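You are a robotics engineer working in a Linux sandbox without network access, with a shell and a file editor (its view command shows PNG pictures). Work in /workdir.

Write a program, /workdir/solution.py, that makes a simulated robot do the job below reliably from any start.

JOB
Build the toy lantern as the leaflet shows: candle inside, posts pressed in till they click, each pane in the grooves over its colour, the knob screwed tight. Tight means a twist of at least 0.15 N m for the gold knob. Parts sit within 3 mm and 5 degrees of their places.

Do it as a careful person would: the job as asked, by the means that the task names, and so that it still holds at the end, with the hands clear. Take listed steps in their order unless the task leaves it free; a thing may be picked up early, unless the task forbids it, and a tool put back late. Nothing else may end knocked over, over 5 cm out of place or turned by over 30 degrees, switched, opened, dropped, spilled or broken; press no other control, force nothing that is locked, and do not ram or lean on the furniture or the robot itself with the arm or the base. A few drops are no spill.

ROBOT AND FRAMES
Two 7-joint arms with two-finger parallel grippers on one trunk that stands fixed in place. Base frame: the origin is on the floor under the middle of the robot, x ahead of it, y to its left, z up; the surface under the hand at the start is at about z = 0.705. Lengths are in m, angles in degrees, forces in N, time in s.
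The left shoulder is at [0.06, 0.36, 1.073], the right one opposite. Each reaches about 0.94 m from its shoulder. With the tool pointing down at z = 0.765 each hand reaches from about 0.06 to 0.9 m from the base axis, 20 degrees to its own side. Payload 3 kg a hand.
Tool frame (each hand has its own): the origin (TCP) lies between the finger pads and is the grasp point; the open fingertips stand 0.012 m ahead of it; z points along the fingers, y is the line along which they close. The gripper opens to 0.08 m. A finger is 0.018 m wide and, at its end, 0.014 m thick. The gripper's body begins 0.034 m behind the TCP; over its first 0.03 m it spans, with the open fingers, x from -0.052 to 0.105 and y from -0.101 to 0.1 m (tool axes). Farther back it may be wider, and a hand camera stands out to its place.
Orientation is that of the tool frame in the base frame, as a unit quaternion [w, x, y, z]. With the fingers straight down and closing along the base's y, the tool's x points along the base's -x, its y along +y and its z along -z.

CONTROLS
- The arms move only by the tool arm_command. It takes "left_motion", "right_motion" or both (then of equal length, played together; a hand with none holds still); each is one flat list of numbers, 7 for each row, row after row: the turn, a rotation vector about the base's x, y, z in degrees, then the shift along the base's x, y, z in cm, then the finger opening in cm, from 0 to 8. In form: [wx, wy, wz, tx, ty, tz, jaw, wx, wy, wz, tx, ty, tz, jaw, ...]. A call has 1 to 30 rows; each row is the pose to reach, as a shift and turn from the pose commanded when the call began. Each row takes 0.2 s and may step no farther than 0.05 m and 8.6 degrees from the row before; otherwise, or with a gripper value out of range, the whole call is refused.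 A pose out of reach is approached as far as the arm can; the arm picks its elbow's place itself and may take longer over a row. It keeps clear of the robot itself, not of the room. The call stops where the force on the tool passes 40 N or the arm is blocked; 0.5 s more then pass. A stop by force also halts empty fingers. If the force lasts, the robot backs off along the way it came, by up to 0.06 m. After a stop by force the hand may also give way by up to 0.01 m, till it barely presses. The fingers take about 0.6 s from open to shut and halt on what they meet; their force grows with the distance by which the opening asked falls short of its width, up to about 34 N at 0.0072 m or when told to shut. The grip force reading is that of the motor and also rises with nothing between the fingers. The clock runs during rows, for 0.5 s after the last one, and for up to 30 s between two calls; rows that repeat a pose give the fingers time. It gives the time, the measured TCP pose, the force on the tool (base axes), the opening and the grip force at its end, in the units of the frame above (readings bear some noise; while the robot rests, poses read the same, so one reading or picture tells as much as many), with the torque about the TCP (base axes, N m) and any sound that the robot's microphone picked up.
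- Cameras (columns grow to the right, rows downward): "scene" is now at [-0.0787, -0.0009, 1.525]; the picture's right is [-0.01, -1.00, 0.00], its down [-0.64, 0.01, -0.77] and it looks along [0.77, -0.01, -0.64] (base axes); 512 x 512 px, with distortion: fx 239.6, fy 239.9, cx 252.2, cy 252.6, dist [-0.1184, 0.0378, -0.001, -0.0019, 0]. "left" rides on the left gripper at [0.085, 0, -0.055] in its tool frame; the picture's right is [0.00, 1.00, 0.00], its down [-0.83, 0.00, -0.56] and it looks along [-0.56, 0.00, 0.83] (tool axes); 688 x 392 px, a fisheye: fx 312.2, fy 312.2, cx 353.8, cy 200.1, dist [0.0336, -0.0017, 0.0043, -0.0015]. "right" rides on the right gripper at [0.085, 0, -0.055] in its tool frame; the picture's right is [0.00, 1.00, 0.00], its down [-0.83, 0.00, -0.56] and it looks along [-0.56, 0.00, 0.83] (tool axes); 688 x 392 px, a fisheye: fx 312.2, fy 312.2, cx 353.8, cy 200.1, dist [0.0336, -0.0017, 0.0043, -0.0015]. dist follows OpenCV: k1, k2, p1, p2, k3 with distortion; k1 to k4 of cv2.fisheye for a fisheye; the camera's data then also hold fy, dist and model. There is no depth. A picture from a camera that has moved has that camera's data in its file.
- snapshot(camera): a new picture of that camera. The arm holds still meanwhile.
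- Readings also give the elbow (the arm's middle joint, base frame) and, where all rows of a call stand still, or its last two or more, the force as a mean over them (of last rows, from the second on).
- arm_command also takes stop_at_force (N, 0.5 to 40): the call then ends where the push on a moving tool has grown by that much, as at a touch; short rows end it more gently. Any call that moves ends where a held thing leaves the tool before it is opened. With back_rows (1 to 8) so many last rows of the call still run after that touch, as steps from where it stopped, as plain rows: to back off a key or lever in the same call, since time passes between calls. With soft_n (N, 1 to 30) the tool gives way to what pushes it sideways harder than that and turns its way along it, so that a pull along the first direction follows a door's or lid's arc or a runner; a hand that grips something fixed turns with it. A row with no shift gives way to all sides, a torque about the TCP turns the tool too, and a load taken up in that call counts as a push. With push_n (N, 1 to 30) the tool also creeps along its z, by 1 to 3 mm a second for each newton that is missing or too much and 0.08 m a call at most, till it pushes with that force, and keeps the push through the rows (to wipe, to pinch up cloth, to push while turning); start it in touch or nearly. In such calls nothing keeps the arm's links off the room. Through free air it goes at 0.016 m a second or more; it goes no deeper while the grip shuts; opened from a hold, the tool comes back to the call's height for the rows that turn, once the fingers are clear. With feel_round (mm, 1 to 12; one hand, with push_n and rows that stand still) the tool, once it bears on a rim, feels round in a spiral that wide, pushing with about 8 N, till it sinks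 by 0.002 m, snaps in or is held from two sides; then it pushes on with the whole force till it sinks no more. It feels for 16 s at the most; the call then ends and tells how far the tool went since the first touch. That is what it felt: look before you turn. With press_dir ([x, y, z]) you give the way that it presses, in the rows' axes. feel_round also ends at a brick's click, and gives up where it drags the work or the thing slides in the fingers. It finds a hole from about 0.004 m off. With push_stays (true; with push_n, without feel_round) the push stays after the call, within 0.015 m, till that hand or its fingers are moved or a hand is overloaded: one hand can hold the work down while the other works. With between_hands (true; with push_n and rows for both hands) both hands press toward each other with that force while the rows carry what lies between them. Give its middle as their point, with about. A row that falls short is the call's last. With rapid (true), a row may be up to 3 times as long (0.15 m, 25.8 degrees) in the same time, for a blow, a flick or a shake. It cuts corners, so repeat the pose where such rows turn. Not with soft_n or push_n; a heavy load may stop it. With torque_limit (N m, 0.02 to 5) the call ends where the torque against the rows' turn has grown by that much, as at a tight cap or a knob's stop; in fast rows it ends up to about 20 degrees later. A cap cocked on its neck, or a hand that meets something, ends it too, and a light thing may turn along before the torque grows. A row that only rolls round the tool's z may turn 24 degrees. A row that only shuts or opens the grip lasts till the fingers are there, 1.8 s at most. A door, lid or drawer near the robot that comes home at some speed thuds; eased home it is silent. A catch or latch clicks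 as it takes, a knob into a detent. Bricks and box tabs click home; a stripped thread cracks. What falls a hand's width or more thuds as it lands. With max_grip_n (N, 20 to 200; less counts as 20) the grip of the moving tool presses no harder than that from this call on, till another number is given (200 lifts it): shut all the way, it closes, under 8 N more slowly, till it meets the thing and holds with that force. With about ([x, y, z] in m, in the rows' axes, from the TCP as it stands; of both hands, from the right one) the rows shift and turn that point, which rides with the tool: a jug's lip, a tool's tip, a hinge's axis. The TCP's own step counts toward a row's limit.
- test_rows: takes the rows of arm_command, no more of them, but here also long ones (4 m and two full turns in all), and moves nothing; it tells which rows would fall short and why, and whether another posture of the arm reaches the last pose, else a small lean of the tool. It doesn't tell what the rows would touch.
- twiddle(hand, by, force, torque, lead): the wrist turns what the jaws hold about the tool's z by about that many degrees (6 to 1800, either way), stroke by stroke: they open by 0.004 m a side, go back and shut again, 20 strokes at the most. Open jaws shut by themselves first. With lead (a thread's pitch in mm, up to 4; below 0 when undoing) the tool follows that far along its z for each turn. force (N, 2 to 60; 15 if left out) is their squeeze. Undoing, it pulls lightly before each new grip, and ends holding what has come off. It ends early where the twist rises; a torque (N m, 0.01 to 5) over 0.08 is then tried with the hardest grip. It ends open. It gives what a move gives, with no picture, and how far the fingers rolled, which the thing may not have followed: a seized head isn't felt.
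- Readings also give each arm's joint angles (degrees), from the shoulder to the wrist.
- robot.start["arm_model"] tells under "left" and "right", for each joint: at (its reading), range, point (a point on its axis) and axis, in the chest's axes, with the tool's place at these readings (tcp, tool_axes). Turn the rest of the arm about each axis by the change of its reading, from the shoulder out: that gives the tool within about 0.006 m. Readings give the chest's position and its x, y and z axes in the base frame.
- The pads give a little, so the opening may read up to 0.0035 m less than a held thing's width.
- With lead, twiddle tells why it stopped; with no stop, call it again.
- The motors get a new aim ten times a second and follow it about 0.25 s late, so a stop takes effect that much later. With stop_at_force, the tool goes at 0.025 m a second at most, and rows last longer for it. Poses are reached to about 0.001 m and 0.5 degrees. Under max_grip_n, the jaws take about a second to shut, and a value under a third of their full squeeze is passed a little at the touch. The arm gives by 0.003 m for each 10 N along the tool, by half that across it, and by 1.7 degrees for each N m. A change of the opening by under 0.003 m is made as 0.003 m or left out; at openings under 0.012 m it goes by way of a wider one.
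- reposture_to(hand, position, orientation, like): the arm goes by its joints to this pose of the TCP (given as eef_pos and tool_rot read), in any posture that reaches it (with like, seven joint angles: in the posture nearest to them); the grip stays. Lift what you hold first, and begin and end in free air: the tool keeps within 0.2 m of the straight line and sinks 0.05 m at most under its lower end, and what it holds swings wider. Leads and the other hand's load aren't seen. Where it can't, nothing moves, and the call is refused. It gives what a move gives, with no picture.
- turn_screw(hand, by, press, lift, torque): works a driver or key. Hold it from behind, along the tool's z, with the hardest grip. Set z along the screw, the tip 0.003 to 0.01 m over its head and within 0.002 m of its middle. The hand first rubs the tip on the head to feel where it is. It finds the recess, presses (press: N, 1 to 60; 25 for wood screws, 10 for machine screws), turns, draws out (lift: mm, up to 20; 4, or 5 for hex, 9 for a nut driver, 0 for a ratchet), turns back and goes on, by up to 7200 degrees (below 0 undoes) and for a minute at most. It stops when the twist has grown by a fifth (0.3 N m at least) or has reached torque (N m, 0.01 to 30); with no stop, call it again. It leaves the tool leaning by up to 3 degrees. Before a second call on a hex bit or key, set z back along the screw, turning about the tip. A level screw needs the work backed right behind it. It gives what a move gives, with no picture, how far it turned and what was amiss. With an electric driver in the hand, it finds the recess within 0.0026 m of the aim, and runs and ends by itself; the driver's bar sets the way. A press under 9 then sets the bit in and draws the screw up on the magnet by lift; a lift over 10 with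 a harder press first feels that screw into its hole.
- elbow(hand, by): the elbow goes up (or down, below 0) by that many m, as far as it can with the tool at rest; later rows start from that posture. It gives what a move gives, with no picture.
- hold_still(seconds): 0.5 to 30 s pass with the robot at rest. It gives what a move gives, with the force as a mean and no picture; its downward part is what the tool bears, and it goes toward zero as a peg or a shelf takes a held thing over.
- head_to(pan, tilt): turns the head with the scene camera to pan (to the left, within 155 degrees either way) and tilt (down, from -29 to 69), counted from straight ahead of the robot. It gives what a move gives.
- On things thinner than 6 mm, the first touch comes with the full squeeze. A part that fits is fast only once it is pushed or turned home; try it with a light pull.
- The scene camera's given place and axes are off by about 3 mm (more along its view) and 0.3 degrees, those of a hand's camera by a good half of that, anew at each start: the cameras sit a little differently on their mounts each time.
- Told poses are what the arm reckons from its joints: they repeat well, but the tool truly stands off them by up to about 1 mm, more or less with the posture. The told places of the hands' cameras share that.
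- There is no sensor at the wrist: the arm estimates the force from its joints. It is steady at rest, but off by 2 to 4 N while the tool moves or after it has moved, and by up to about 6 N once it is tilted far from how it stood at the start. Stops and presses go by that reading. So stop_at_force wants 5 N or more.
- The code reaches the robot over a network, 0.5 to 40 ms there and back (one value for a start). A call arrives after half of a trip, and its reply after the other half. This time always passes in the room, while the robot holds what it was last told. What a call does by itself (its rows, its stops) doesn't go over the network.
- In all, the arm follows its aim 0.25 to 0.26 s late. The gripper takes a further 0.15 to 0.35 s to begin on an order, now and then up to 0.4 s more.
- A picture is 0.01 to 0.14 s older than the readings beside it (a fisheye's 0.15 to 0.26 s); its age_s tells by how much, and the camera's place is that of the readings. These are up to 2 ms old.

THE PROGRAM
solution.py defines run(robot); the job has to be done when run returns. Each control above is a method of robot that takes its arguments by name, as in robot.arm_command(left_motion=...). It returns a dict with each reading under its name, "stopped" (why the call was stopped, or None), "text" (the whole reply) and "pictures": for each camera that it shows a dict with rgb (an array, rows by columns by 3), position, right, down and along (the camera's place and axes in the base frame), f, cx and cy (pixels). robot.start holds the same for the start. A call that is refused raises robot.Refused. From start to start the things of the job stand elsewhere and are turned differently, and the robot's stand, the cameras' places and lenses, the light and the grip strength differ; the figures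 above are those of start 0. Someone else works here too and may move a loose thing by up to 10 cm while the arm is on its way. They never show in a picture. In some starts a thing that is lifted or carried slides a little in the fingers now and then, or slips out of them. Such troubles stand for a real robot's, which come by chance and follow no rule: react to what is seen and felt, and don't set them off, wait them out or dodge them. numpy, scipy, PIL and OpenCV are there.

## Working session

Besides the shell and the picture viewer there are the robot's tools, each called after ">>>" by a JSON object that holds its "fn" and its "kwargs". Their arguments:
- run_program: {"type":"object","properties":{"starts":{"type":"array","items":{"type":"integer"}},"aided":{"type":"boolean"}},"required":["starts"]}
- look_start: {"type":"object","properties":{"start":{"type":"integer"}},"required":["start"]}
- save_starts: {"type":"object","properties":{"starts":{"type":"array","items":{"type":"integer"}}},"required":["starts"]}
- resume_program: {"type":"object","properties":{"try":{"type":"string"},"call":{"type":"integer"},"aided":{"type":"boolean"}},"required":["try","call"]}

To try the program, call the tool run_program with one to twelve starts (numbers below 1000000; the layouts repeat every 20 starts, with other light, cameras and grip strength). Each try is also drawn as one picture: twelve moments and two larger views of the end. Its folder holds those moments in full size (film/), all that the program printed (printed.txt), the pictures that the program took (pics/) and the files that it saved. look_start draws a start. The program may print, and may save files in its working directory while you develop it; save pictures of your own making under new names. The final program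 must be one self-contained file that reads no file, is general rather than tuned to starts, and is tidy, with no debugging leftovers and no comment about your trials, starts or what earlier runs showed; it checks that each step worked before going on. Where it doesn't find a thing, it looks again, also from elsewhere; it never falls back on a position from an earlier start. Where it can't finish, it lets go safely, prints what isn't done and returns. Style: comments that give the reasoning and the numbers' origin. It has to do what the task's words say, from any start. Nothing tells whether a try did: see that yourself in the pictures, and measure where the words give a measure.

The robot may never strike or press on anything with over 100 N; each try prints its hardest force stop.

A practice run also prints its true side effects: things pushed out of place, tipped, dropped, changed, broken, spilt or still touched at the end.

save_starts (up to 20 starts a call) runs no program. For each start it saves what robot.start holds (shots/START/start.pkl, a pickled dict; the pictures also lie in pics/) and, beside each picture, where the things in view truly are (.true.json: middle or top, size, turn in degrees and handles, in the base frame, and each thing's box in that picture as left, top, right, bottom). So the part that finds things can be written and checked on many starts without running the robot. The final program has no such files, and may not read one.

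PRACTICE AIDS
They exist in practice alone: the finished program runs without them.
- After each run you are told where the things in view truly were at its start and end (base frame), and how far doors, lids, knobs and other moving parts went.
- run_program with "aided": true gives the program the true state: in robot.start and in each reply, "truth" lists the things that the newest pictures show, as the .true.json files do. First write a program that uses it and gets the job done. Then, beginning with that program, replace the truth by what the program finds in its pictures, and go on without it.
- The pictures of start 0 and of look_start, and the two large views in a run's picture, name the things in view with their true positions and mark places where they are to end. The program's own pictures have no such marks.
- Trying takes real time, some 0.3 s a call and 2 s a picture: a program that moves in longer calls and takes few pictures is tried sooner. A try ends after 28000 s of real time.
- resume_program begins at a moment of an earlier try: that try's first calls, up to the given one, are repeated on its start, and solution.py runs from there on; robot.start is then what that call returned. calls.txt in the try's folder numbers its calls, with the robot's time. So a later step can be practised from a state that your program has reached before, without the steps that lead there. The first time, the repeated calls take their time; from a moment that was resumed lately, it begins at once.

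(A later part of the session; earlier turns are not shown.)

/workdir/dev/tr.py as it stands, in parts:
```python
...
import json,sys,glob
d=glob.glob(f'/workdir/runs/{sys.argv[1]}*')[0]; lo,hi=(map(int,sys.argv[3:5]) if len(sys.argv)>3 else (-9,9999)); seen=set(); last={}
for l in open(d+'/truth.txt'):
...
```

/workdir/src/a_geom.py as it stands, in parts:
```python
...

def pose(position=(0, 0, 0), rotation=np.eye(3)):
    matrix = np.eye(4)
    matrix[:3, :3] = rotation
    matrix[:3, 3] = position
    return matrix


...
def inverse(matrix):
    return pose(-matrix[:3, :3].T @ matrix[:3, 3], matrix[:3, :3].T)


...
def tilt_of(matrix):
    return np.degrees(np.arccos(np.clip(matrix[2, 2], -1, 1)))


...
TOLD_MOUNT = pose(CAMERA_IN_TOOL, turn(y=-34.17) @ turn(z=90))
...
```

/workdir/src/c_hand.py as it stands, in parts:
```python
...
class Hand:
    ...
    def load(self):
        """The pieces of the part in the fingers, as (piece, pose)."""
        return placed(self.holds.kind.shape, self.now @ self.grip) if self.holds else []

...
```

>>> {"fn": "run_program", "kwargs": {"starts": [500,501,502,503,504,505,506,507,508,509]}}

```text
start 500: the program ran to its end; ended at 723 s after 488 calls; force stops 0; side effects: none; picture: runs/038_start500/film.png
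truly, at the start (base frame, m): lantern base middle [0.659, 0.052, 0.72], turned 100.0 degrees; toy candle middle [0.543, 0.009, 0.729], turned -113.0 degrees; red picture pane middle [0.682, -0.16, 0.759], turned -90.0 degrees; yellow picture pane middle [0.622, -0.16, 0.759], turned -90.0 degrees; yellow picture pane middle [0.502, -0.16, 0.759], turned -90.0 degrees; red picture pane middle [0.562, -0.16, 0.759], turned -90.0 degrees; square lantern roof middle [0.534, -0.302, 0.758], turned -90.0 degrees; green lantern bead middle [0.579, 0.422, 0.718], turned 60.0 degrees; round lantern roof middle [0.655, -0.268, 0.724], turned 95.0 degrees; lantern post middle [0.65, 0.389, 0.774], turned -94.0 degrees; lantern post middle [0.646, 0.329, 0.774], turned -94.0 degrees; lantern post middle [0.642, 0.27, 0.774], turned -94.0 degrees; lantern post middle [0.638, 0.21, 0.774], turned -94.0 degrees; gold knob middle [0.508, 0.363, 0.721], turned 74.0 degrees; tray of lantern panes middle [0.59, -0.24, 0.716], turned -90.0 degrees; blue cylinder block middle [0.808, -0.243, 0.724], turned -73.0 degrees
truly, at the end (base frame, m): lantern base middle [0.661, 0.054, 0.72], turned 103.0 degrees; yellow picture pane middle [0.67, 0.013, 0.778], turned -167.0 degrees; red picture pane middle [0.62, 0.046, 0.778], turned -77.0 degrees; square lantern roof middle [0.661, 0.054, 0.878], turned -77.0 degrees; green lantern bead middle [0.661, 0.054, 0.879], turned 118.0 degrees; round lantern roof middle [0.661, 0.054, 0.901], turned 94.0 degrees; lantern post middle [0.611, 0.086, 0.777], turned 12.0 degrees; lantern post middle [0.629, 0.004, 0.777], turned 12.0 degrees; lantern post middle [0.711, 0.022, 0.777], turned 13.0 degrees; gold knob middle [0.661, 0.054, 0.926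], turned 121.0 degrees; tray of lantern posts middle [0.584, 0.304, 0.715], turned -94.0 degrees; tray of lantern panes middle [0.59, -0.24, 0.716], turned -90.0 degrees; glockenspiel mallet middle [0.712, -0.52, 0.713], turned -90.0 degrees
truly, parts that move: left birch drawer slides from 0 (shut) to 304 (open) mm: 0 at the start, 0 to 0 on the way, 0 at the end; middle birch drawer slides from 0 (shut) to 304 (open) mm: 0 at the start, 0 to 0 on the way, 0 at the end; top grey drawer slides from 0 (shut) to 296 (open) mm: 0 at the start, 0 to 0 on the way, 0 at the end
The lantern is built and its knob is tight.

start 501: the program ran to its end; ended at 680 s after 490 calls; force stops 0; side effects: none; picture: runs/038_start501/film.png
truly, at the start (base frame, m): lantern base middle [0.699, -0.13, 0.72], turned -23.0 degrees; toy candle middle [0.508, -0.056, 0.729], turned 108.0 degrees; red picture pane middle [0.732, -0.36, 0.759], turned -90.0 degrees; yellow picture pane middle [0.672, -0.36, 0.759], turned -90.0 degrees; yellow picture pane middle [0.552, -0.36, 0.759], turned -90.0 degrees; red picture pane middle [0.612, -0.36, 0.759], turned -90.0 degrees; square lantern roof middle [0.584, -0.502, 0.758], turned -90.0 degrees; green lantern bead middle [0.535, -0.122, 0.713], turned -80.0 degrees; round lantern roof middle [0.715, -0.469, 0.724], turned -134.0 degrees; lantern post middle [0.705, 0.23, 0.774], turned -90.0 degrees; lantern post middle [0.705, 0.17, 0.774], turned -90.0 degrees; lantern post middle [0.705, 0.11, 0.774], turned -90.0 degrees; lantern post middle [0.705, 0.05, 0.774], turned -90.0 degrees; gold knob middle [0.614, 0.065, 0.721], turned -3.0 degrees; tray of lantern posts middle [0.645, 0.14, 0.715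], turned -90.0 degrees; tray of lantern panes middle [0.64, -0.44, 0.716], turned -90.0 degrees
truly, at the end (base frame, m): lantern base middle [0.698, -0.13, 0.72], turned -26.0 degrees; toy candle middle [0.697, -0.13, 0.753], turned 81.0 degrees; red picture pane middle [0.679, -0.168, 0.778], turned 154.0 degrees; yellow picture pane middle [0.735, -0.149, 0.778], turned -116.0 degrees; yellow picture pane middle [0.659, -0.112, 0.778], turned -116.0 degrees; red picture pane middle [0.716, -0.092, 0.778], turned 154.0 degrees; square lantern roof middle [0.697, -0.13, 0.878], turned -26.0 degrees; green lantern bead middle [0.697, -0.129, 0.879], turned -74.0 degrees; round lantern roof middle [0.697, -0.129, 0.901], turned -139.0 degrees; lantern post middle [0.754, -0.111, 0.777], turned -26.0 degrees; lantern post middle [0.678, -0.074, 0.777], turned -116.0 degrees; lantern post middle [0.717, -0.187, 0.777], turned -116.0 degrees; lantern post middle [0.641, -0.15, 0.777], turned -116.0 degrees; gold knob middle [0.697, -0.13, 0.926], turned 139.0 degrees; tray of lantern panes middle [0.64, -0.44, 0.716], turned -90.0 degrees
truly, parts that move: left birch drawer slides from 0 (shut) to 304 (open) mm: 0 at the start, 0 to 0 on the way, 0 at the end; top grey drawer slides from 0 (shut) to 296 (open) mm: 0 at the start, 0 to 0 on the way, 0 at the end; middle birch drawer slides from 0 (shut) to 304 (open) mm: 0 at the start, 0 to 0 on the way, 0 at the end
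The lantern is built and its knob is tight.

start 502: the program ran to its end; ended at 715 s after 495 calls; force stops 0; side effects: none; picture: runs/038_start502/film.png
truly, at the start (base frame, m): lantern base middle [0.573, -0.07, 0.72], turned 92.0 degrees; toy candle middle [0.449, -0.179, 0.729], turned 127.0 degrees; red picture pane middle [0.634, -0.308, 0.759], turned -91.0 degrees; yellow picture pane middle [0.574, -0.307, 0.759], turned -91.0 degrees; yellow picture pane middle [0.454, -0.304, 0.759], turned -91.0 degrees; red picture pane middle [0.514, -0.305, 0.759], turned -91.0 degrees; square lantern roof middle [0.484, -0.447, 0.758], turned -91.0 degrees; green lantern bead middle [0.379, 0.085, 0.713], turned -78.0 degrees; round lantern roof middle [0.623, -0.475, 0.724], turned 40.0 degrees; lantern post middle [0.61, 0.261, 0.774], turned -86.0 degrees; lantern post middle [0.613, 0.202, 0.774], turned -86.0 degrees; lantern post middle [0.617, 0.142, 0.774], turned -86.0 degrees; lantern post middle [0.621, 0.082, 0.774], turned -86.0 degrees; gold knob middle [0.539, 0.251, 0.721], turned -130.0 degrees; tray of lantern posts middle [0.555, 0.168, 0.715], turned -86.0 degrees; tray of lantern panes middle [0.541, -0.386, 0.716], turned -91.0 degrees
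truly, at the end (base frame, m): lantern base middle [0.584, -0.067, 0.72], turned 79.0 degrees; red picture pane middle [0.543, -0.06, 0.778], turned -101.0 degrees; yellow picture pane middle [0.576, -0.109, 0.778], turned 169.0 degrees; square lantern roof middle [0.584, -0.068, 0.878], turned -101.0 degrees; round lantern roof middle [0.584, -0.068, 0.901], turned 46.0 degrees; lantern post middle [0.617, -0.116, 0.777], turned -11.0 degrees; lantern post middle [0.55, -0.018, 0.777], turned -10.0 degrees; lantern post middle [0.535, -0.101, 0.777], turned -101.0 degrees; gold knob middle [0.584, -0.068, 0.926], turned -90.0 degrees; tray of lantern panes middle [0.542, -0.386, 0.716], turned -91.0 degrees; tray of lantern posts middle [0.555, 0.168, 0.715], turned -86.0 degrees; blue cylinder block middle [0.758, -0.393, 0.724], turned -73.0 degrees; green hexagon block middle [0.758, -0.499, 0.724], turned -39.0 degrees; yellow triangle block middle [0.785, -0.443, 0.724], turned -56.0 degrees; middle birch drawer middle [0.531, -0.478, 0.591], slid to 0.0 (shut 0.0, open 0.304); blue stacking ring middle [0.735, -0.27, 0.714], turned -90.0 degrees
truly, parts that move: left birch drawer slides from 0 (shut) to 304 (open) mm: 0 at the start, 0 to 0 on the way, 0 at the end; top grey drawer slides from 0 (shut) to 296 (open) mm: 0 at the start, 0 to 0 on the way, 0 at the end; middle birch drawer slides from 0 (shut) to 304 (open) mm: 0 at the start, 0 to 0 on the way, 0 at the end
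The lantern is built and its knob is tight.

start 503: the program ran to its end; ended at 712 s after 495 calls; force stops 0; side effects: none; picture: runs/038_start503/film.png
truly, at the start (base frame, m): lantern base middle [0.503, 0.067, 0.72], turned -175.0 degrees; toy candle middle [0.49, 0.554, 0.729], turned 132.0 degrees; red picture pane middle [0.532, -0.16, 0.759], turned -90.0 degrees; yellow picture pane middle [0.472, -0.16, 0.759], turned -90.0 degrees; yellow picture pane middle [0.352, -0.16, 0.759], turned -90.0 degrees; red picture pane middle [0.412, -0.16, 0.759], turned -90.0 degrees; square lantern roof middle [0.384, -0.302, 0.758], turned -90.0 degrees; green lantern bead middle [0.319, 0.538, 0.713], turned 21.0 degrees; round lantern roof middle [0.52, -0.295, 0.724], turned -90.0 degrees; lantern post middle [0.505, 0.43, 0.774], turned -90.0 degrees; lantern post middle [0.505, 0.37, 0.774], turned -90.0 degrees; lantern post middle [0.505, 0.31, 0.774], turned -90.0 degrees; lantern post middle [0.505, 0.25, 0.774], turned -90.0 degrees; gold knob middle [0.286, 0.226, 0.716], turned 52.0 degrees; tray of lantern posts middle [0.445, 0.34, 0.715], turned -90.0 degrees; tray of lantern panes middle [0.44, -0.24, 0.716], turned -90.0 degrees
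truly, at the end (base frame, m): lantern base middle [0.508, 0.066, 0.72], turned -179.0 degrees; red picture pane middle [0.509, 0.025, 0.778], turned -179.0 degrees; yellow picture pane middle [0.467, 0.065, 0.778], turned -89.0 degrees; square lantern roof middle [0.509, 0.066, 0.878], turned -89.0 degrees; green lantern bead middle [0.509, 0.065, 0.879], turned 83.0 degrees; round lantern roof middle [0.51, 0.066, 0.901], turned -95.0 degrees; lantern post middle [0.467, 0.023, 0.777], turned 1.0 degrees; lantern post middle [0.551, 0.025, 0.777], turned 1.0 degrees; lantern post middle [0.466, 0.107, 0.777], turned -89.0 degrees; gold knob middle [0.509, 0.066, 0.926], turned 73.0 degrees; tray of lantern posts middle [0.445, 0.34, 0.715], turned -90.0 degrees; glockenspiel mallet middle [0.562, -0.52, 0.713], turned -90.0 degrees; green hexagon block middle [0.658, -0.349, 0.724], turned -39.0 degrees; tray of lantern panes middle [0.441, -0.24, 0.716], turned -90.0 degrees; toy glockenspiel middle [0.65, -0.52, 0.718], turned -90.0 degrees; yellow triangle block middle [0.685, -0.293, 0.724], turned -56.0 degrees
truly, parts that move: shape sorter lid turns from 0 (shut) to 115 (open) degrees: -0 at the start, -0 to -0 on the way, -0 at the end; left birch drawer slides from 0 (shut) to 304 (open) mm: 0 at the start, 0 to 0 on the way, 0 at the end; top grey drawer slides from 0 (shut) to 296 (open) mm: 0 at the start, 0 to 0 on the way, 0 at the end; middle birch drawer slides from 0 (shut) to 304 (open) mm: 0 at the start, 0 to 0 on the way, 0 at the end
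The lantern is built and its knob is tight.

start 504: the program ran to its end; ended at 769 s after 540 calls; force stops 0; side effects: none; picture: runs/038_start504/film.png
truly, at the start (base frame, m): lantern base middle [0.661, -0.03, 0.72], turned 102.0 degrees; toy candle middle [0.582, 0.346, 0.734], turned -83.0 degrees; red picture pane middle [0.682, -0.26, 0.759], turned -90.0 degrees; yellow picture pane middle [0.622, -0.26, 0.759], turned -90.0 degrees; yellow picture pane middle [0.502, -0.26, 0.759], turned -90.0 degrees; red picture pane middle [0.562, -0.26, 0.759], turned -90.0 degrees; square lantern roof middle [0.534, -0.402, 0.758], turned -90.0 degrees; green lantern bead middle [0.507, 0.451, 0.713], turned 124.0 degrees; round lantern roof middle [0.676, -0.373, 0.724], turned -42.0 degrees; lantern post middle [0.665, 0.315, 0.774], turned -88.0 degrees; lantern post middle [0.667, 0.255, 0.774], turned -88.0 degrees; lantern post middle [0.669, 0.195, 0.774], turned -88.0 degrees; lantern post middle [0.671, 0.135, 0.774], turned -88.0 degrees; gold knob middle [0.462, 0.0, 0.716], turned 81.0 degrees; tray of lantern panes middle [0.59, -0.34, 0.716], turned -90.0 degrees; blue cylinder block middle [0.808, -0.343, 0.724], turned -73.0 degrees
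truly, at the end (base frame, m): lantern base middle [0.663, -0.031, 0.72], turned 97.0 degrees; yellow picture pane middle [0.668, -0.073, 0.778], turned -173.0 degrees; red picture pane middle [0.622, -0.037, 0.778], turned -83.0 degrees; square lantern roof middle [0.663, -0.032, 0.878], turned -83.0 degrees; green lantern bead middle [0.663, -0.032, 0.879], turned 129.0 degrees; round lantern roof middle [0.663, -0.032, 0.901], turned -54.0 degrees; lantern post middle [0.617, 0.005, 0.777], turned 6.0 degrees; lantern post middle [0.626, -0.078, 0.777], turned 7.0 degrees; lantern post middle [0.71, -0.068, 0.777], turned 7.0 degrees; gold knob middle [0.663, -0.032, 0.926], turned 139.0 degrees; tray of lantern panes middle [0.59, -0.34, 0.716], turned -90.0 degrees; tray of lantern posts middle [0.608, 0.223, 0.715], turned -88.0 degrees; middle birch drawer middle [0.581, -0.428, 0.591], slid to 0.0 (shut 0.0, open 0.304)
truly, parts that move: top grey drawer slides from 0 (shut) to 296 (open) mm: 0 at the start, 0 to 0 on the way, 0 at the end; left birch drawer slides from 0 (shut) to 304 (open) mm: 0 at the start, 0 to 0 on the way, 0 at the end; middle birch drawer slides from 0 (shut) to 304 (open) mm: 0 at the start, 0 to 0 on the way, 0 at the end
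The lantern is built and its knob is tight.

start 505: the program ran to its end; ended at 674 s after 480 calls; force stops 0; side effects: none; picture: runs/038_start505/film.png
truly, at the start (base frame, m): lantern base middle [0.568, -0.129, 0.72], turned -128.0 degrees; toy candle middle [0.39, 0.248, 0.729], turned -144.0 degrees; red picture pane middle [0.632, -0.31, 0.759], turned -90.0 degrees; yellow picture pane middle [0.572, -0.31, 0.759], turned -90.0 degrees; yellow picture pane middle [0.452, -0.31, 0.759], turned -90.0 degrees; red picture pane middle [0.512, -0.31, 0.759], turned -90.0 degrees; square lantern roof middle [0.484, -0.452, 0.758], turned -90.0 degrees; green lantern bead middle [0.434, -0.062, 0.713], turned 51.0 degrees; round lantern roof middle [0.605, -0.415, 0.724], turned 98.0 degrees; lantern post middle [0.615, 0.261, 0.774], turned -91.0 degrees; lantern post middle [0.613, 0.201, 0.774], turned -91.0 degrees; lantern post middle [0.612, 0.141, 0.774], turned -91.0 degrees; lantern post middle [0.61, 0.081, 0.774], turned -91.0 degrees; gold knob middle [0.386, 0.133, 0.716], turned -147.0 degrees; tray of lantern posts middle [0.552, 0.172, 0.715], turned -91.0 degrees; lantern leaflet middle [0.852, 0.08, 0.838], turned -87.0 degrees
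truly, at the end (base frame, m): lantern base middle [0.571, -0.128, 0.72], turned -129.0 degrees; red picture pane middle [0.539, -0.102, 0.778], turned -129.0 degrees; yellow picture pane middle [0.545, -0.16, 0.778], turned 141.0 degrees; square lantern roof middle [0.57, -0.128, 0.878], turned -39.0 degrees; round lantern roof middle [0.57, -0.128, 0.901], turned 87.0 degrees; lantern post middle [0.577, -0.187, 0.777], turned -39.0 degrees; lantern post middle [0.566, -0.069, 0.777], turned -40.0 degrees; lantern post middle [0.512, -0.134, 0.777], turned -129.0 degrees; gold knob middle [0.57, -0.128, 0.926], turned -119.0 degrees; tray of lantern panes middle [0.54, -0.39, 0.716], turned -90.0 degrees; tray of lantern posts middle [0.553, 0.172, 0.715], turned -91.0 degrees; blue cylinder block middle [0.758, -0.393, 0.724], turned -73.0 degrees; green hexagon block middle [0.758, -0.499, 0.724], turned -39.0 degrees; yellow triangle block middle [0.785, -0.443, 0.724], turned -56.0 degrees; blue stacking ring middle [0.735, -0.27, 0.714], turned -90.0 degrees; middle birch drawer middle [0.531, -0.478, 0.591], slid to 0.0 (shut 0.0, open 0.304)
truly, parts that move: left birch drawer slides from 0 (shut) to 304 (open) mm: 0 at the start, 0 to 0 on the way, 0 at the end; top grey drawer slides from 0 (shut) to 296 (open) mm: 0 at the start, 0 to 0 on the way, 0 at the end; middle birch drawer slides from 0 (shut) to 304 (open) mm: 0 at the start, 0 to 0 on the way, 0 at the end
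The lantern is built and its knob is tight.

start 506: the program ran to its end; ended at 716 s after 500 calls; force stops 0; side effects: none; picture: runs/038_start506/film.png
truly, at the start (base frame, m): lantern base middle [0.638, 0.015, 0.72], turned 67.0 degrees; toy candle middle [0.482, 0.009, 0.729], turned -101.0 degrees; red picture pane middle [0.682, -0.16, 0.759], turned -90.0 degrees; yellow picture pane middle [0.622, -0.16, 0.759], turned -90.0 degrees; yellow picture pane middle [0.502, -0.16, 0.759], turned -90.0 degrees; red picture pane middle [0.562, -0.16, 0.759], turned -90.0 degrees; square lantern roof middle [0.534, -0.302, 0.758], turned -90.0 degrees; green lantern bead middle [0.475, 0.549, 0.713], turned 64.0 degrees; round lantern roof middle [0.67, -0.295, 0.724], turned -90.0 degrees; lantern post middle [0.658, 0.421, 0.774], turned -92.0 degrees; lantern post middle [0.656, 0.361, 0.774], turned -92.0 degrees; lantern post middle [0.654, 0.301, 0.774], turned -92.0 degrees; lantern post middle [0.652, 0.241, 0.774], turned -92.0 degrees; gold knob middle [0.596, 0.398, 0.721], turned -124.0 degrees; tray of lantern panes middle [0.59, -0.24, 0.716], turned -90.0 degrees; tray of lantern posts middle [0.595, 0.333, 0.715], turned -92.0 degrees
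truly, at the end (base frame, m): lantern base middle [0.637, 0.015, 0.72], turned 66.0 degrees; red picture pane middle [0.598, 0.033, 0.778], turned -114.0 degrees; yellow picture pane middle [0.62, -0.023, 0.778], turned 156.0 degrees; square lantern roof middle [0.637, 0.015, 0.878], turned -23.0 degrees; green lantern bead middle [0.636, 0.015, 0.879], turned 71.0 degrees; round lantern roof middle [0.636, 0.015, 0.901], turned -90.0 degrees; lantern post middle [0.658, -0.04, 0.777], turned -23.0 degrees; lantern post middle [0.615, 0.071, 0.777], turned -24.0 degrees; lantern post middle [0.581, -0.006, 0.777], turned -113.0 degrees; gold knob middle [0.637, 0.015, 0.926], turned -79.0 degrees; tray of lantern posts middle [0.594, 0.333, 0.715], turned -92.0 degrees; tray of lantern panes middle [0.59, -0.24, 0.716], turned -90.0 degrees; glockenspiel mallet middle [0.712, -0.52, 0.713], turned -90.0 degrees
truly, parts that move: left birch drawer slides from 0 (shut) to 304 (open) mm: 0 at the start, 0 to 0 on the way, 0 at the end; top grey drawer slides from 0 (shut) to 296 (open) mm: 0 at the start, 0 to 0 on the way, 0 at the end; middle birch drawer slides from 0 (shut) to 304 (open) mm: 0 at the start, 0 to 0 on the way, 0 at the end
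The lantern is built and its knob is tight.

start 507: the program ran to its end; ended at 850 s after 592 calls; force stops 0; side effects: none; picture: runs/038_start507/film.png
truly, at the start (base frame, m): lantern base middle [0.524, -0.076, 0.72], turned -127.0 degrees; toy candle middle [0.438, 0.221, 0.734], turned 108.0 degrees; red picture pane middle [0.582, -0.31, 0.759], turned -90.0 degrees; yellow picture pane middle [0.522, -0.31, 0.759], turned -90.0 degrees; yellow picture pane middle [0.402, -0.31, 0.759], turned -90.0 degrees; red picture pane middle [0.462, -0.31, 0.759], turned -90.0 degrees; square lantern roof middle [0.434, -0.452, 0.758], turned -90.0 degrees; green lantern bead middle [0.389, 0.152, 0.718], turned 95.0 degrees; round lantern roof middle [0.355, -0.2, 0.719], turned -165.0 degrees; lantern post middle [0.555, 0.28, 0.774], turned -90.0 degrees; lantern post middle [0.555, 0.22, 0.774], turned -90.0 degrees; lantern post middle [0.555, 0.16, 0.774], turned -90.0 degrees; lantern post middle [0.555, 0.1, 0.774], turned -90.0 degrees; gold knob middle [0.371, -0.012, 0.716], turned -50.0 degrees; tray of lantern panes middle [0.49, -0.39, 0.716], turned -90.0 degrees; blue stacking ring middle [0.685, -0.27, 0.714], turned -90.0 degrees
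truly, at the end (base frame, m): lantern base middle [0.524, -0.076, 0.72], turned -128.0 degrees; red picture pane middle [0.556, -0.102, 0.778], turned -128.0 degrees; yellow picture pane middle [0.549, -0.043, 0.778], turned 142.0 degrees; yellow picture pane middle [0.498, -0.109, 0.778], turned 142.0 degrees; red picture pane middle [0.491, -0.05, 0.778], turned -128.0 degrees; square lantern roof middle [0.523, -0.076, 0.878], turned -37.0 degrees; green lantern bead middle [0.523, -0.077, 0.879], turned 73.0 degrees; round lantern roof middle [0.524, -0.076, 0.901], turned 178.0 degrees; lantern post middle [0.531, -0.135, 0.777], turned -38.0 degrees; lantern post middle [0.582, -0.069, 0.777], turned -38.0 degrees; lantern post middle [0.516, -0.017, 0.777], turned -38.0 degrees; lantern post middle [0.465, -0.084, 0.777], turned -128.0 degrees; gold knob middle [0.523, -0.076, 0.926], turned 141.0 degrees; tray of lantern panes middle [0.491, -0.39, 0.716], turned -90.0 degrees; blue cylinder block middle [0.708, -0.393, 0.724], turned -73.0 degrees; tray of lantern posts middle [0.495, 0.19, 0.715], turned -90.0 degrees
truly, parts that move: shape sorter lid turns from 0 (shut) to 115 (open) degrees: -0 at the start, -0 to -0 on the way, -0 at the end; left birch drawer slides from 0 (shut) to 304 (open) mm: 0 at the start, 0 to 0 on the way, 0 at the end; top grey drawer slides from 0 (shut) to 296 (open) mm: 0 at the start, 0 to 0 on the way, 0 at the end; middle birch drawer slides from 0 (shut) to 304 (open) mm: 0 at the start, 0 to 0 on the way, 0 at the end
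The lantern is built and its knob is tight.

start 508: the program ran to its end; ended at 691 s after 484 calls; force stops 0; side effects: none; picture: runs/038_start508/film.png
truly, at the start (base frame, m): lantern base middle [0.603, -0.046, 0.72], turned 29.0 degrees; toy candle middle [0.513, 0.317, 0.734], turned 29.0 degrees; red picture pane middle [0.632, -0.26, 0.759], turned -90.0 degrees; yellow picture pane middle [0.572, -0.26, 0.759], turned -90.0 degrees; yellow picture pane middle [0.452, -0.26, 0.759], turned -90.0 degrees; red picture pane middle [0.512, -0.26, 0.759], turned -90.0 degrees; square lantern roof middle [0.484, -0.402, 0.758], turned -90.0 degrees; green lantern bead middle [0.451, -0.047, 0.713], turned -166.0 degrees; round lantern roof middle [0.62, -0.395, 0.724], turned -90.0 degrees; lantern post middle [0.605, 0.33, 0.774], turned -90.0 degrees; lantern post middle [0.605, 0.27, 0.774], turned -90.0 degrees; lantern post middle [0.605, 0.21, 0.774], turned -90.0 degrees; lantern post middle [0.605, 0.15, 0.774], turned -90.0 degrees; gold knob middle [0.55, 0.42, 0.716], turned 53.0 degrees; tray of lantern posts middle [0.545, 0.24, 0.715], turned -90.0 degrees; lantern leaflet middle [0.819, 0.142, 0.838], turned -90.0 degrees
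truly, at the end (base frame, m): lantern base middle [0.608, -0.047, 0.72], turned 23.0 degrees; red picture pane middle [0.592, -0.008, 0.778], turned -157.0 degrees; yellow picture pane middle [0.57, -0.063, 0.778], turned 114.0 degrees; red picture pane middle [0.625, -0.085, 0.778], turned -157.0 degrees; square lantern roof middle [0.608, -0.046, 0.878], turned -67.0 degrees; green lantern bead middle [0.607, -0.046, 0.879], turned -174.0 degrees; round lantern roof middle [0.608, -0.046, 0.901], turned -89.0 degrees; lantern post middle [0.587, -0.102, 0.777], turned -66.0 degrees; lantern post middle [0.664, -0.068, 0.777], turned -67.0 degrees; lantern post middle [0.63, 0.009, 0.777], turned -66.0 degrees; lantern post middle [0.553, -0.025, 0.777], turned -157.0 degrees; gold knob middle [0.608, -0.046, 0.926], turned 157.0 degrees; tray of lantern panes middle [0.54, -0.34, 0.716], turned -90.0 degrees; tray of lantern posts middle [0.545, 0.24, 0.715], turned -90.0 degrees; green hexagon block middle [0.758, -0.449, 0.724], turned -39.0 degrees; blue cylinder block middle [0.758, -0.343, 0.724], turned -73.0 degrees
truly, parts that move: top grey drawer slides from 0 (shut) to 296 (open) mm: 0 at the start, 0 to 0 on the way, 0 at the end; left birch drawer slides from 0 (shut) to 304 (open) mm: 0 at the start, 0 to 0 on the way, 0 at the end; middle birch drawer slides from 0 (shut) to 304 (open) mm: 0 at the start, 0 to 0 on the way, 0 at the end
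The lantern is built and its knob is tight.

start 509: the program ran to its end; ended at 793 s after 560 calls; force stops 0; side effects: none; picture: runs/038_start509/film.png
truly, at the start (base frame, m): lantern base middle [0.49, 0.024, 0.72], turned 158.0 degrees; toy candle middle [0.366, 0.077, 0.729], turned -43.0 degrees; red picture pane middle [0.581, -0.201, 0.759], turned -91.0 degrees; yellow picture pane middle [0.521, -0.2, 0.759], turned -91.0 degrees; yellow picture pane middle [0.401, -0.198, 0.759], turned -91.0 degrees; red picture pane middle [0.461, -0.199, 0.759], turned -91.0 degrees; square lantern roof middle [0.432, -0.341, 0.758], turned -91.0 degrees; green lantern bead middle [0.344, 0.188, 0.713], turned -86.0 degrees; round lantern roof middle [0.552, -0.388, 0.724], turned 0.0 degrees; lantern post middle [0.555, 0.38, 0.774], turned -90.0 degrees; lantern post middle [0.555, 0.32, 0.774], turned -90.0 degrees; lantern post middle [0.555, 0.26, 0.774], turned -90.0 degrees; lantern post middle [0.555, 0.2, 0.774], turned -90.0 degrees; gold knob middle [0.4, 0.261, 0.721], turned 132.0 degrees; lantern leaflet middle [0.762, 0.169, 0.838], turned -85.0 degrees; tray of lantern panes middle [0.489, -0.28, 0.716], turned -91.0 degrees
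truly, at the end (base frame, m): lantern base middle [0.49, 0.025, 0.72], turned 157.0 degrees; yellow picture pane middle [0.452, 0.041, 0.778], turned -113.0 degrees; red picture pane middle [0.473, -0.013, 0.778], turned 157.0 degrees; square lantern roof middle [0.49, 0.026, 0.878], turned -23.0 degrees; green lantern bead middle [0.489, 0.026, 0.879], turned -103.0 degrees; round lantern roof middle [0.49, 0.026, 0.901], turned -3.0 degrees; lantern post middle [0.435, 0.003, 0.777], turned -23.0 degrees; lantern post middle [0.512, -0.03, 0.777], turned -24.0 degrees; lantern post middle [0.546, 0.047, 0.777], turned -23.0 degrees; lantern post middle [0.468, 0.08, 0.777], turned -113.0 degrees; gold knob middle [0.49, 0.026, 0.926], turned 157.0 degrees; tray of lantern posts middle [0.495, 0.29, 0.715], turned -90.0 degrees; tray of lantern panes middle [0.488, -0.279, 0.716], turned -91.0 degrees; green hexagon block middle [0.708, -0.399, 0.724], turned -39.0 degrees; glockenspiel mallet middle [0.612, -0.57, 0.713], turned -90.0 degrees; blue cylinder block middle [0.708, -0.293, 0.724], turned -73.0 degrees
truly, parts that move: left birch drawer slides from 0 (shut) to 304 (open) mm: 0 at the start, 0 to 0 on the way, 0 at the end; top grey drawer slides from 0 (shut) to 296 (open) mm: 0 at the start, 0 to 0 on the way, 0 at the end; middle birch drawer slides from 0 (shut) to 304 (open) mm: 0 at the start, 0 to 0 on the way, 0 at the end
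The lantern is built and its knob is tight.
```

```bash
cd /workdir && cp solution.py old/solution_038.py && ls runs/038_start500 runs/038_start500/film
```

```text
runs/038_start500:
calls.txt
film
film.png
pics
printed.txt
solution.py

runs/038_start500/film:
00_0s.png
01_23s.png
02_84s.png
03_110s.png
04_140s.png
05_174s.png
06_245s.png
07_305s.png
08_381s.png
09_472s.png
10_649s.png
11_723s.png
```

View /workdir/runs/038_start507/film.png

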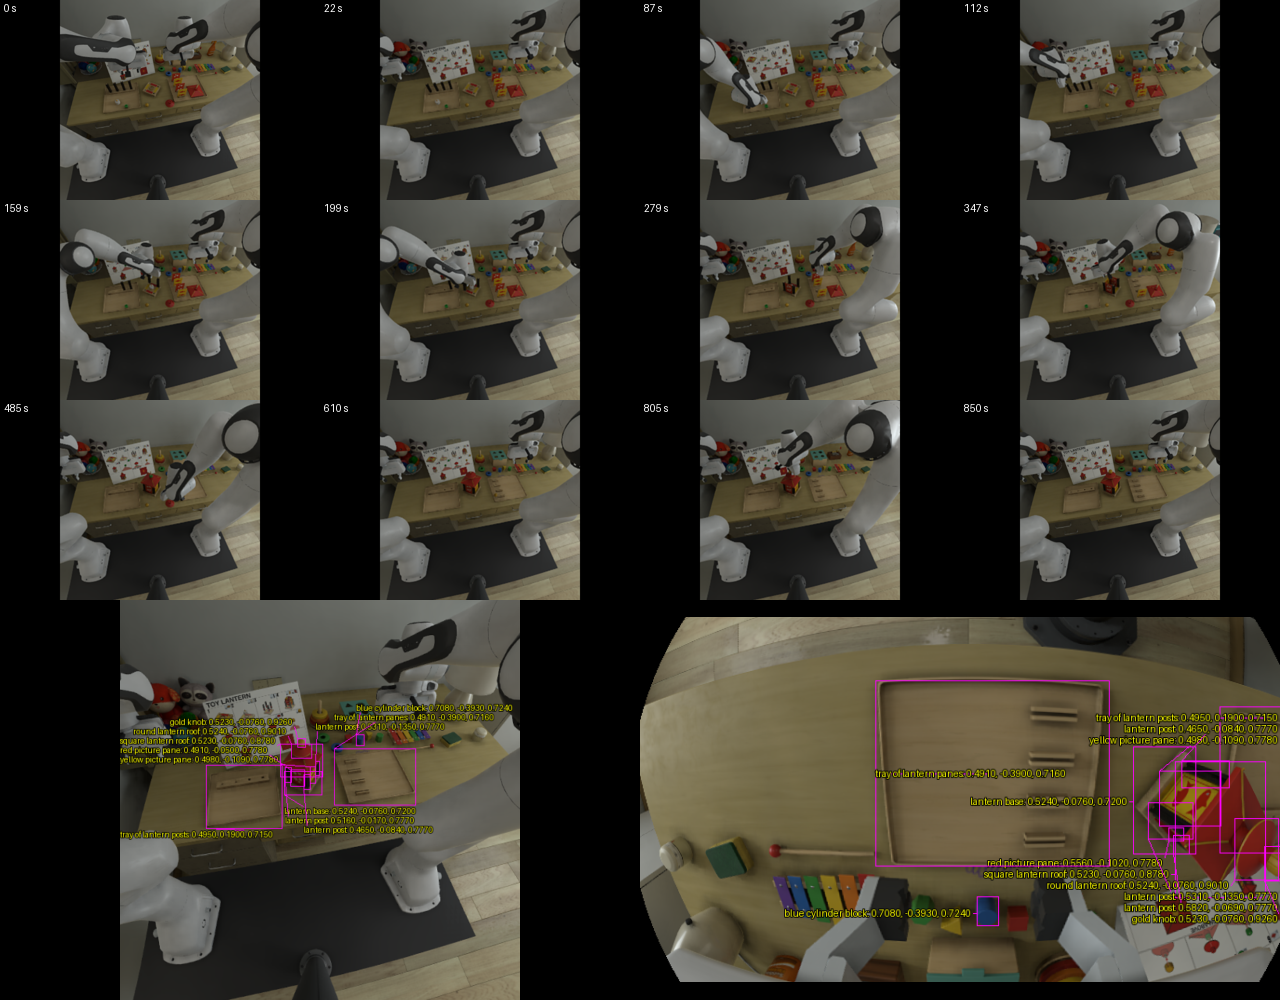

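```bash
cd /workdir && cat > dev/endcheck.py <<'E'
# usage: endcheck.py prefix out.png -> for each run: last look into the open lantern and last picture
import sys,glob,json,re,numpy as np,cv2
exec(open('/workdir/src/a_geom.py').read())
rows=[]
for run in sorted(glob.glob(f'/workdir/runs/{sys.argv[1]}*')):
    pics=sorted(p for p in glob.glob(run+'/pics/*.json') if 'true' not in p and 'scene' not in p and not p.split('/')[-1].startswith('000'))
    info=[]
    for p in pics:
        d=json.load(open(p)); axes=np.array([d['right'],d['down'],d['along']]).T
        tool=pose(d['position'],Rotation.from_matrix(axes).as_matrix())@inverse(TOLD_MOUNT)
        info.append((p,tool,d))
    end=info[-1][1][:3,3]
    # pane inspections: upright tool ~42 mm off the middle, at about z .87
    pan=[i for i in info if abs(np.linalg.norm(i[1][:2,3]-end[:2])-0.042)<0.02 and 0.862<i[1][2,3]<0.888 and tilt_of(i[1])>178]
    tiles=[]
    for p,tool,d in (pan[-1],info[-1]):
        im=cv2.imread(p[:-5]+'.png')[::-1,::-1][:,120:560]
        im=np.clip(im*(150/np.percentile(im,90)),0,255).astype(np.uint8).copy()
        cv2.putText(im,run[-3:]+' '+p.split('/')[-1][:3],(4,16),0,.55,(255,255,255),2)
        tiles.append(cv2.resize(im,(330,294),interpolation=cv2.INTER_AREA))
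    rows.append(np.vstack(tiles))
while len(rows)%5: rows.append(rows[0]*0)
cv2.imwrite(sys.argv[2],np.vstack([np.hstack(rows[i:i+5]) for i in range(0,len(rows),5)]))
E
python3 dev/endcheck.py 038_ /tmp/end038.png
```

```text
(no output)
```

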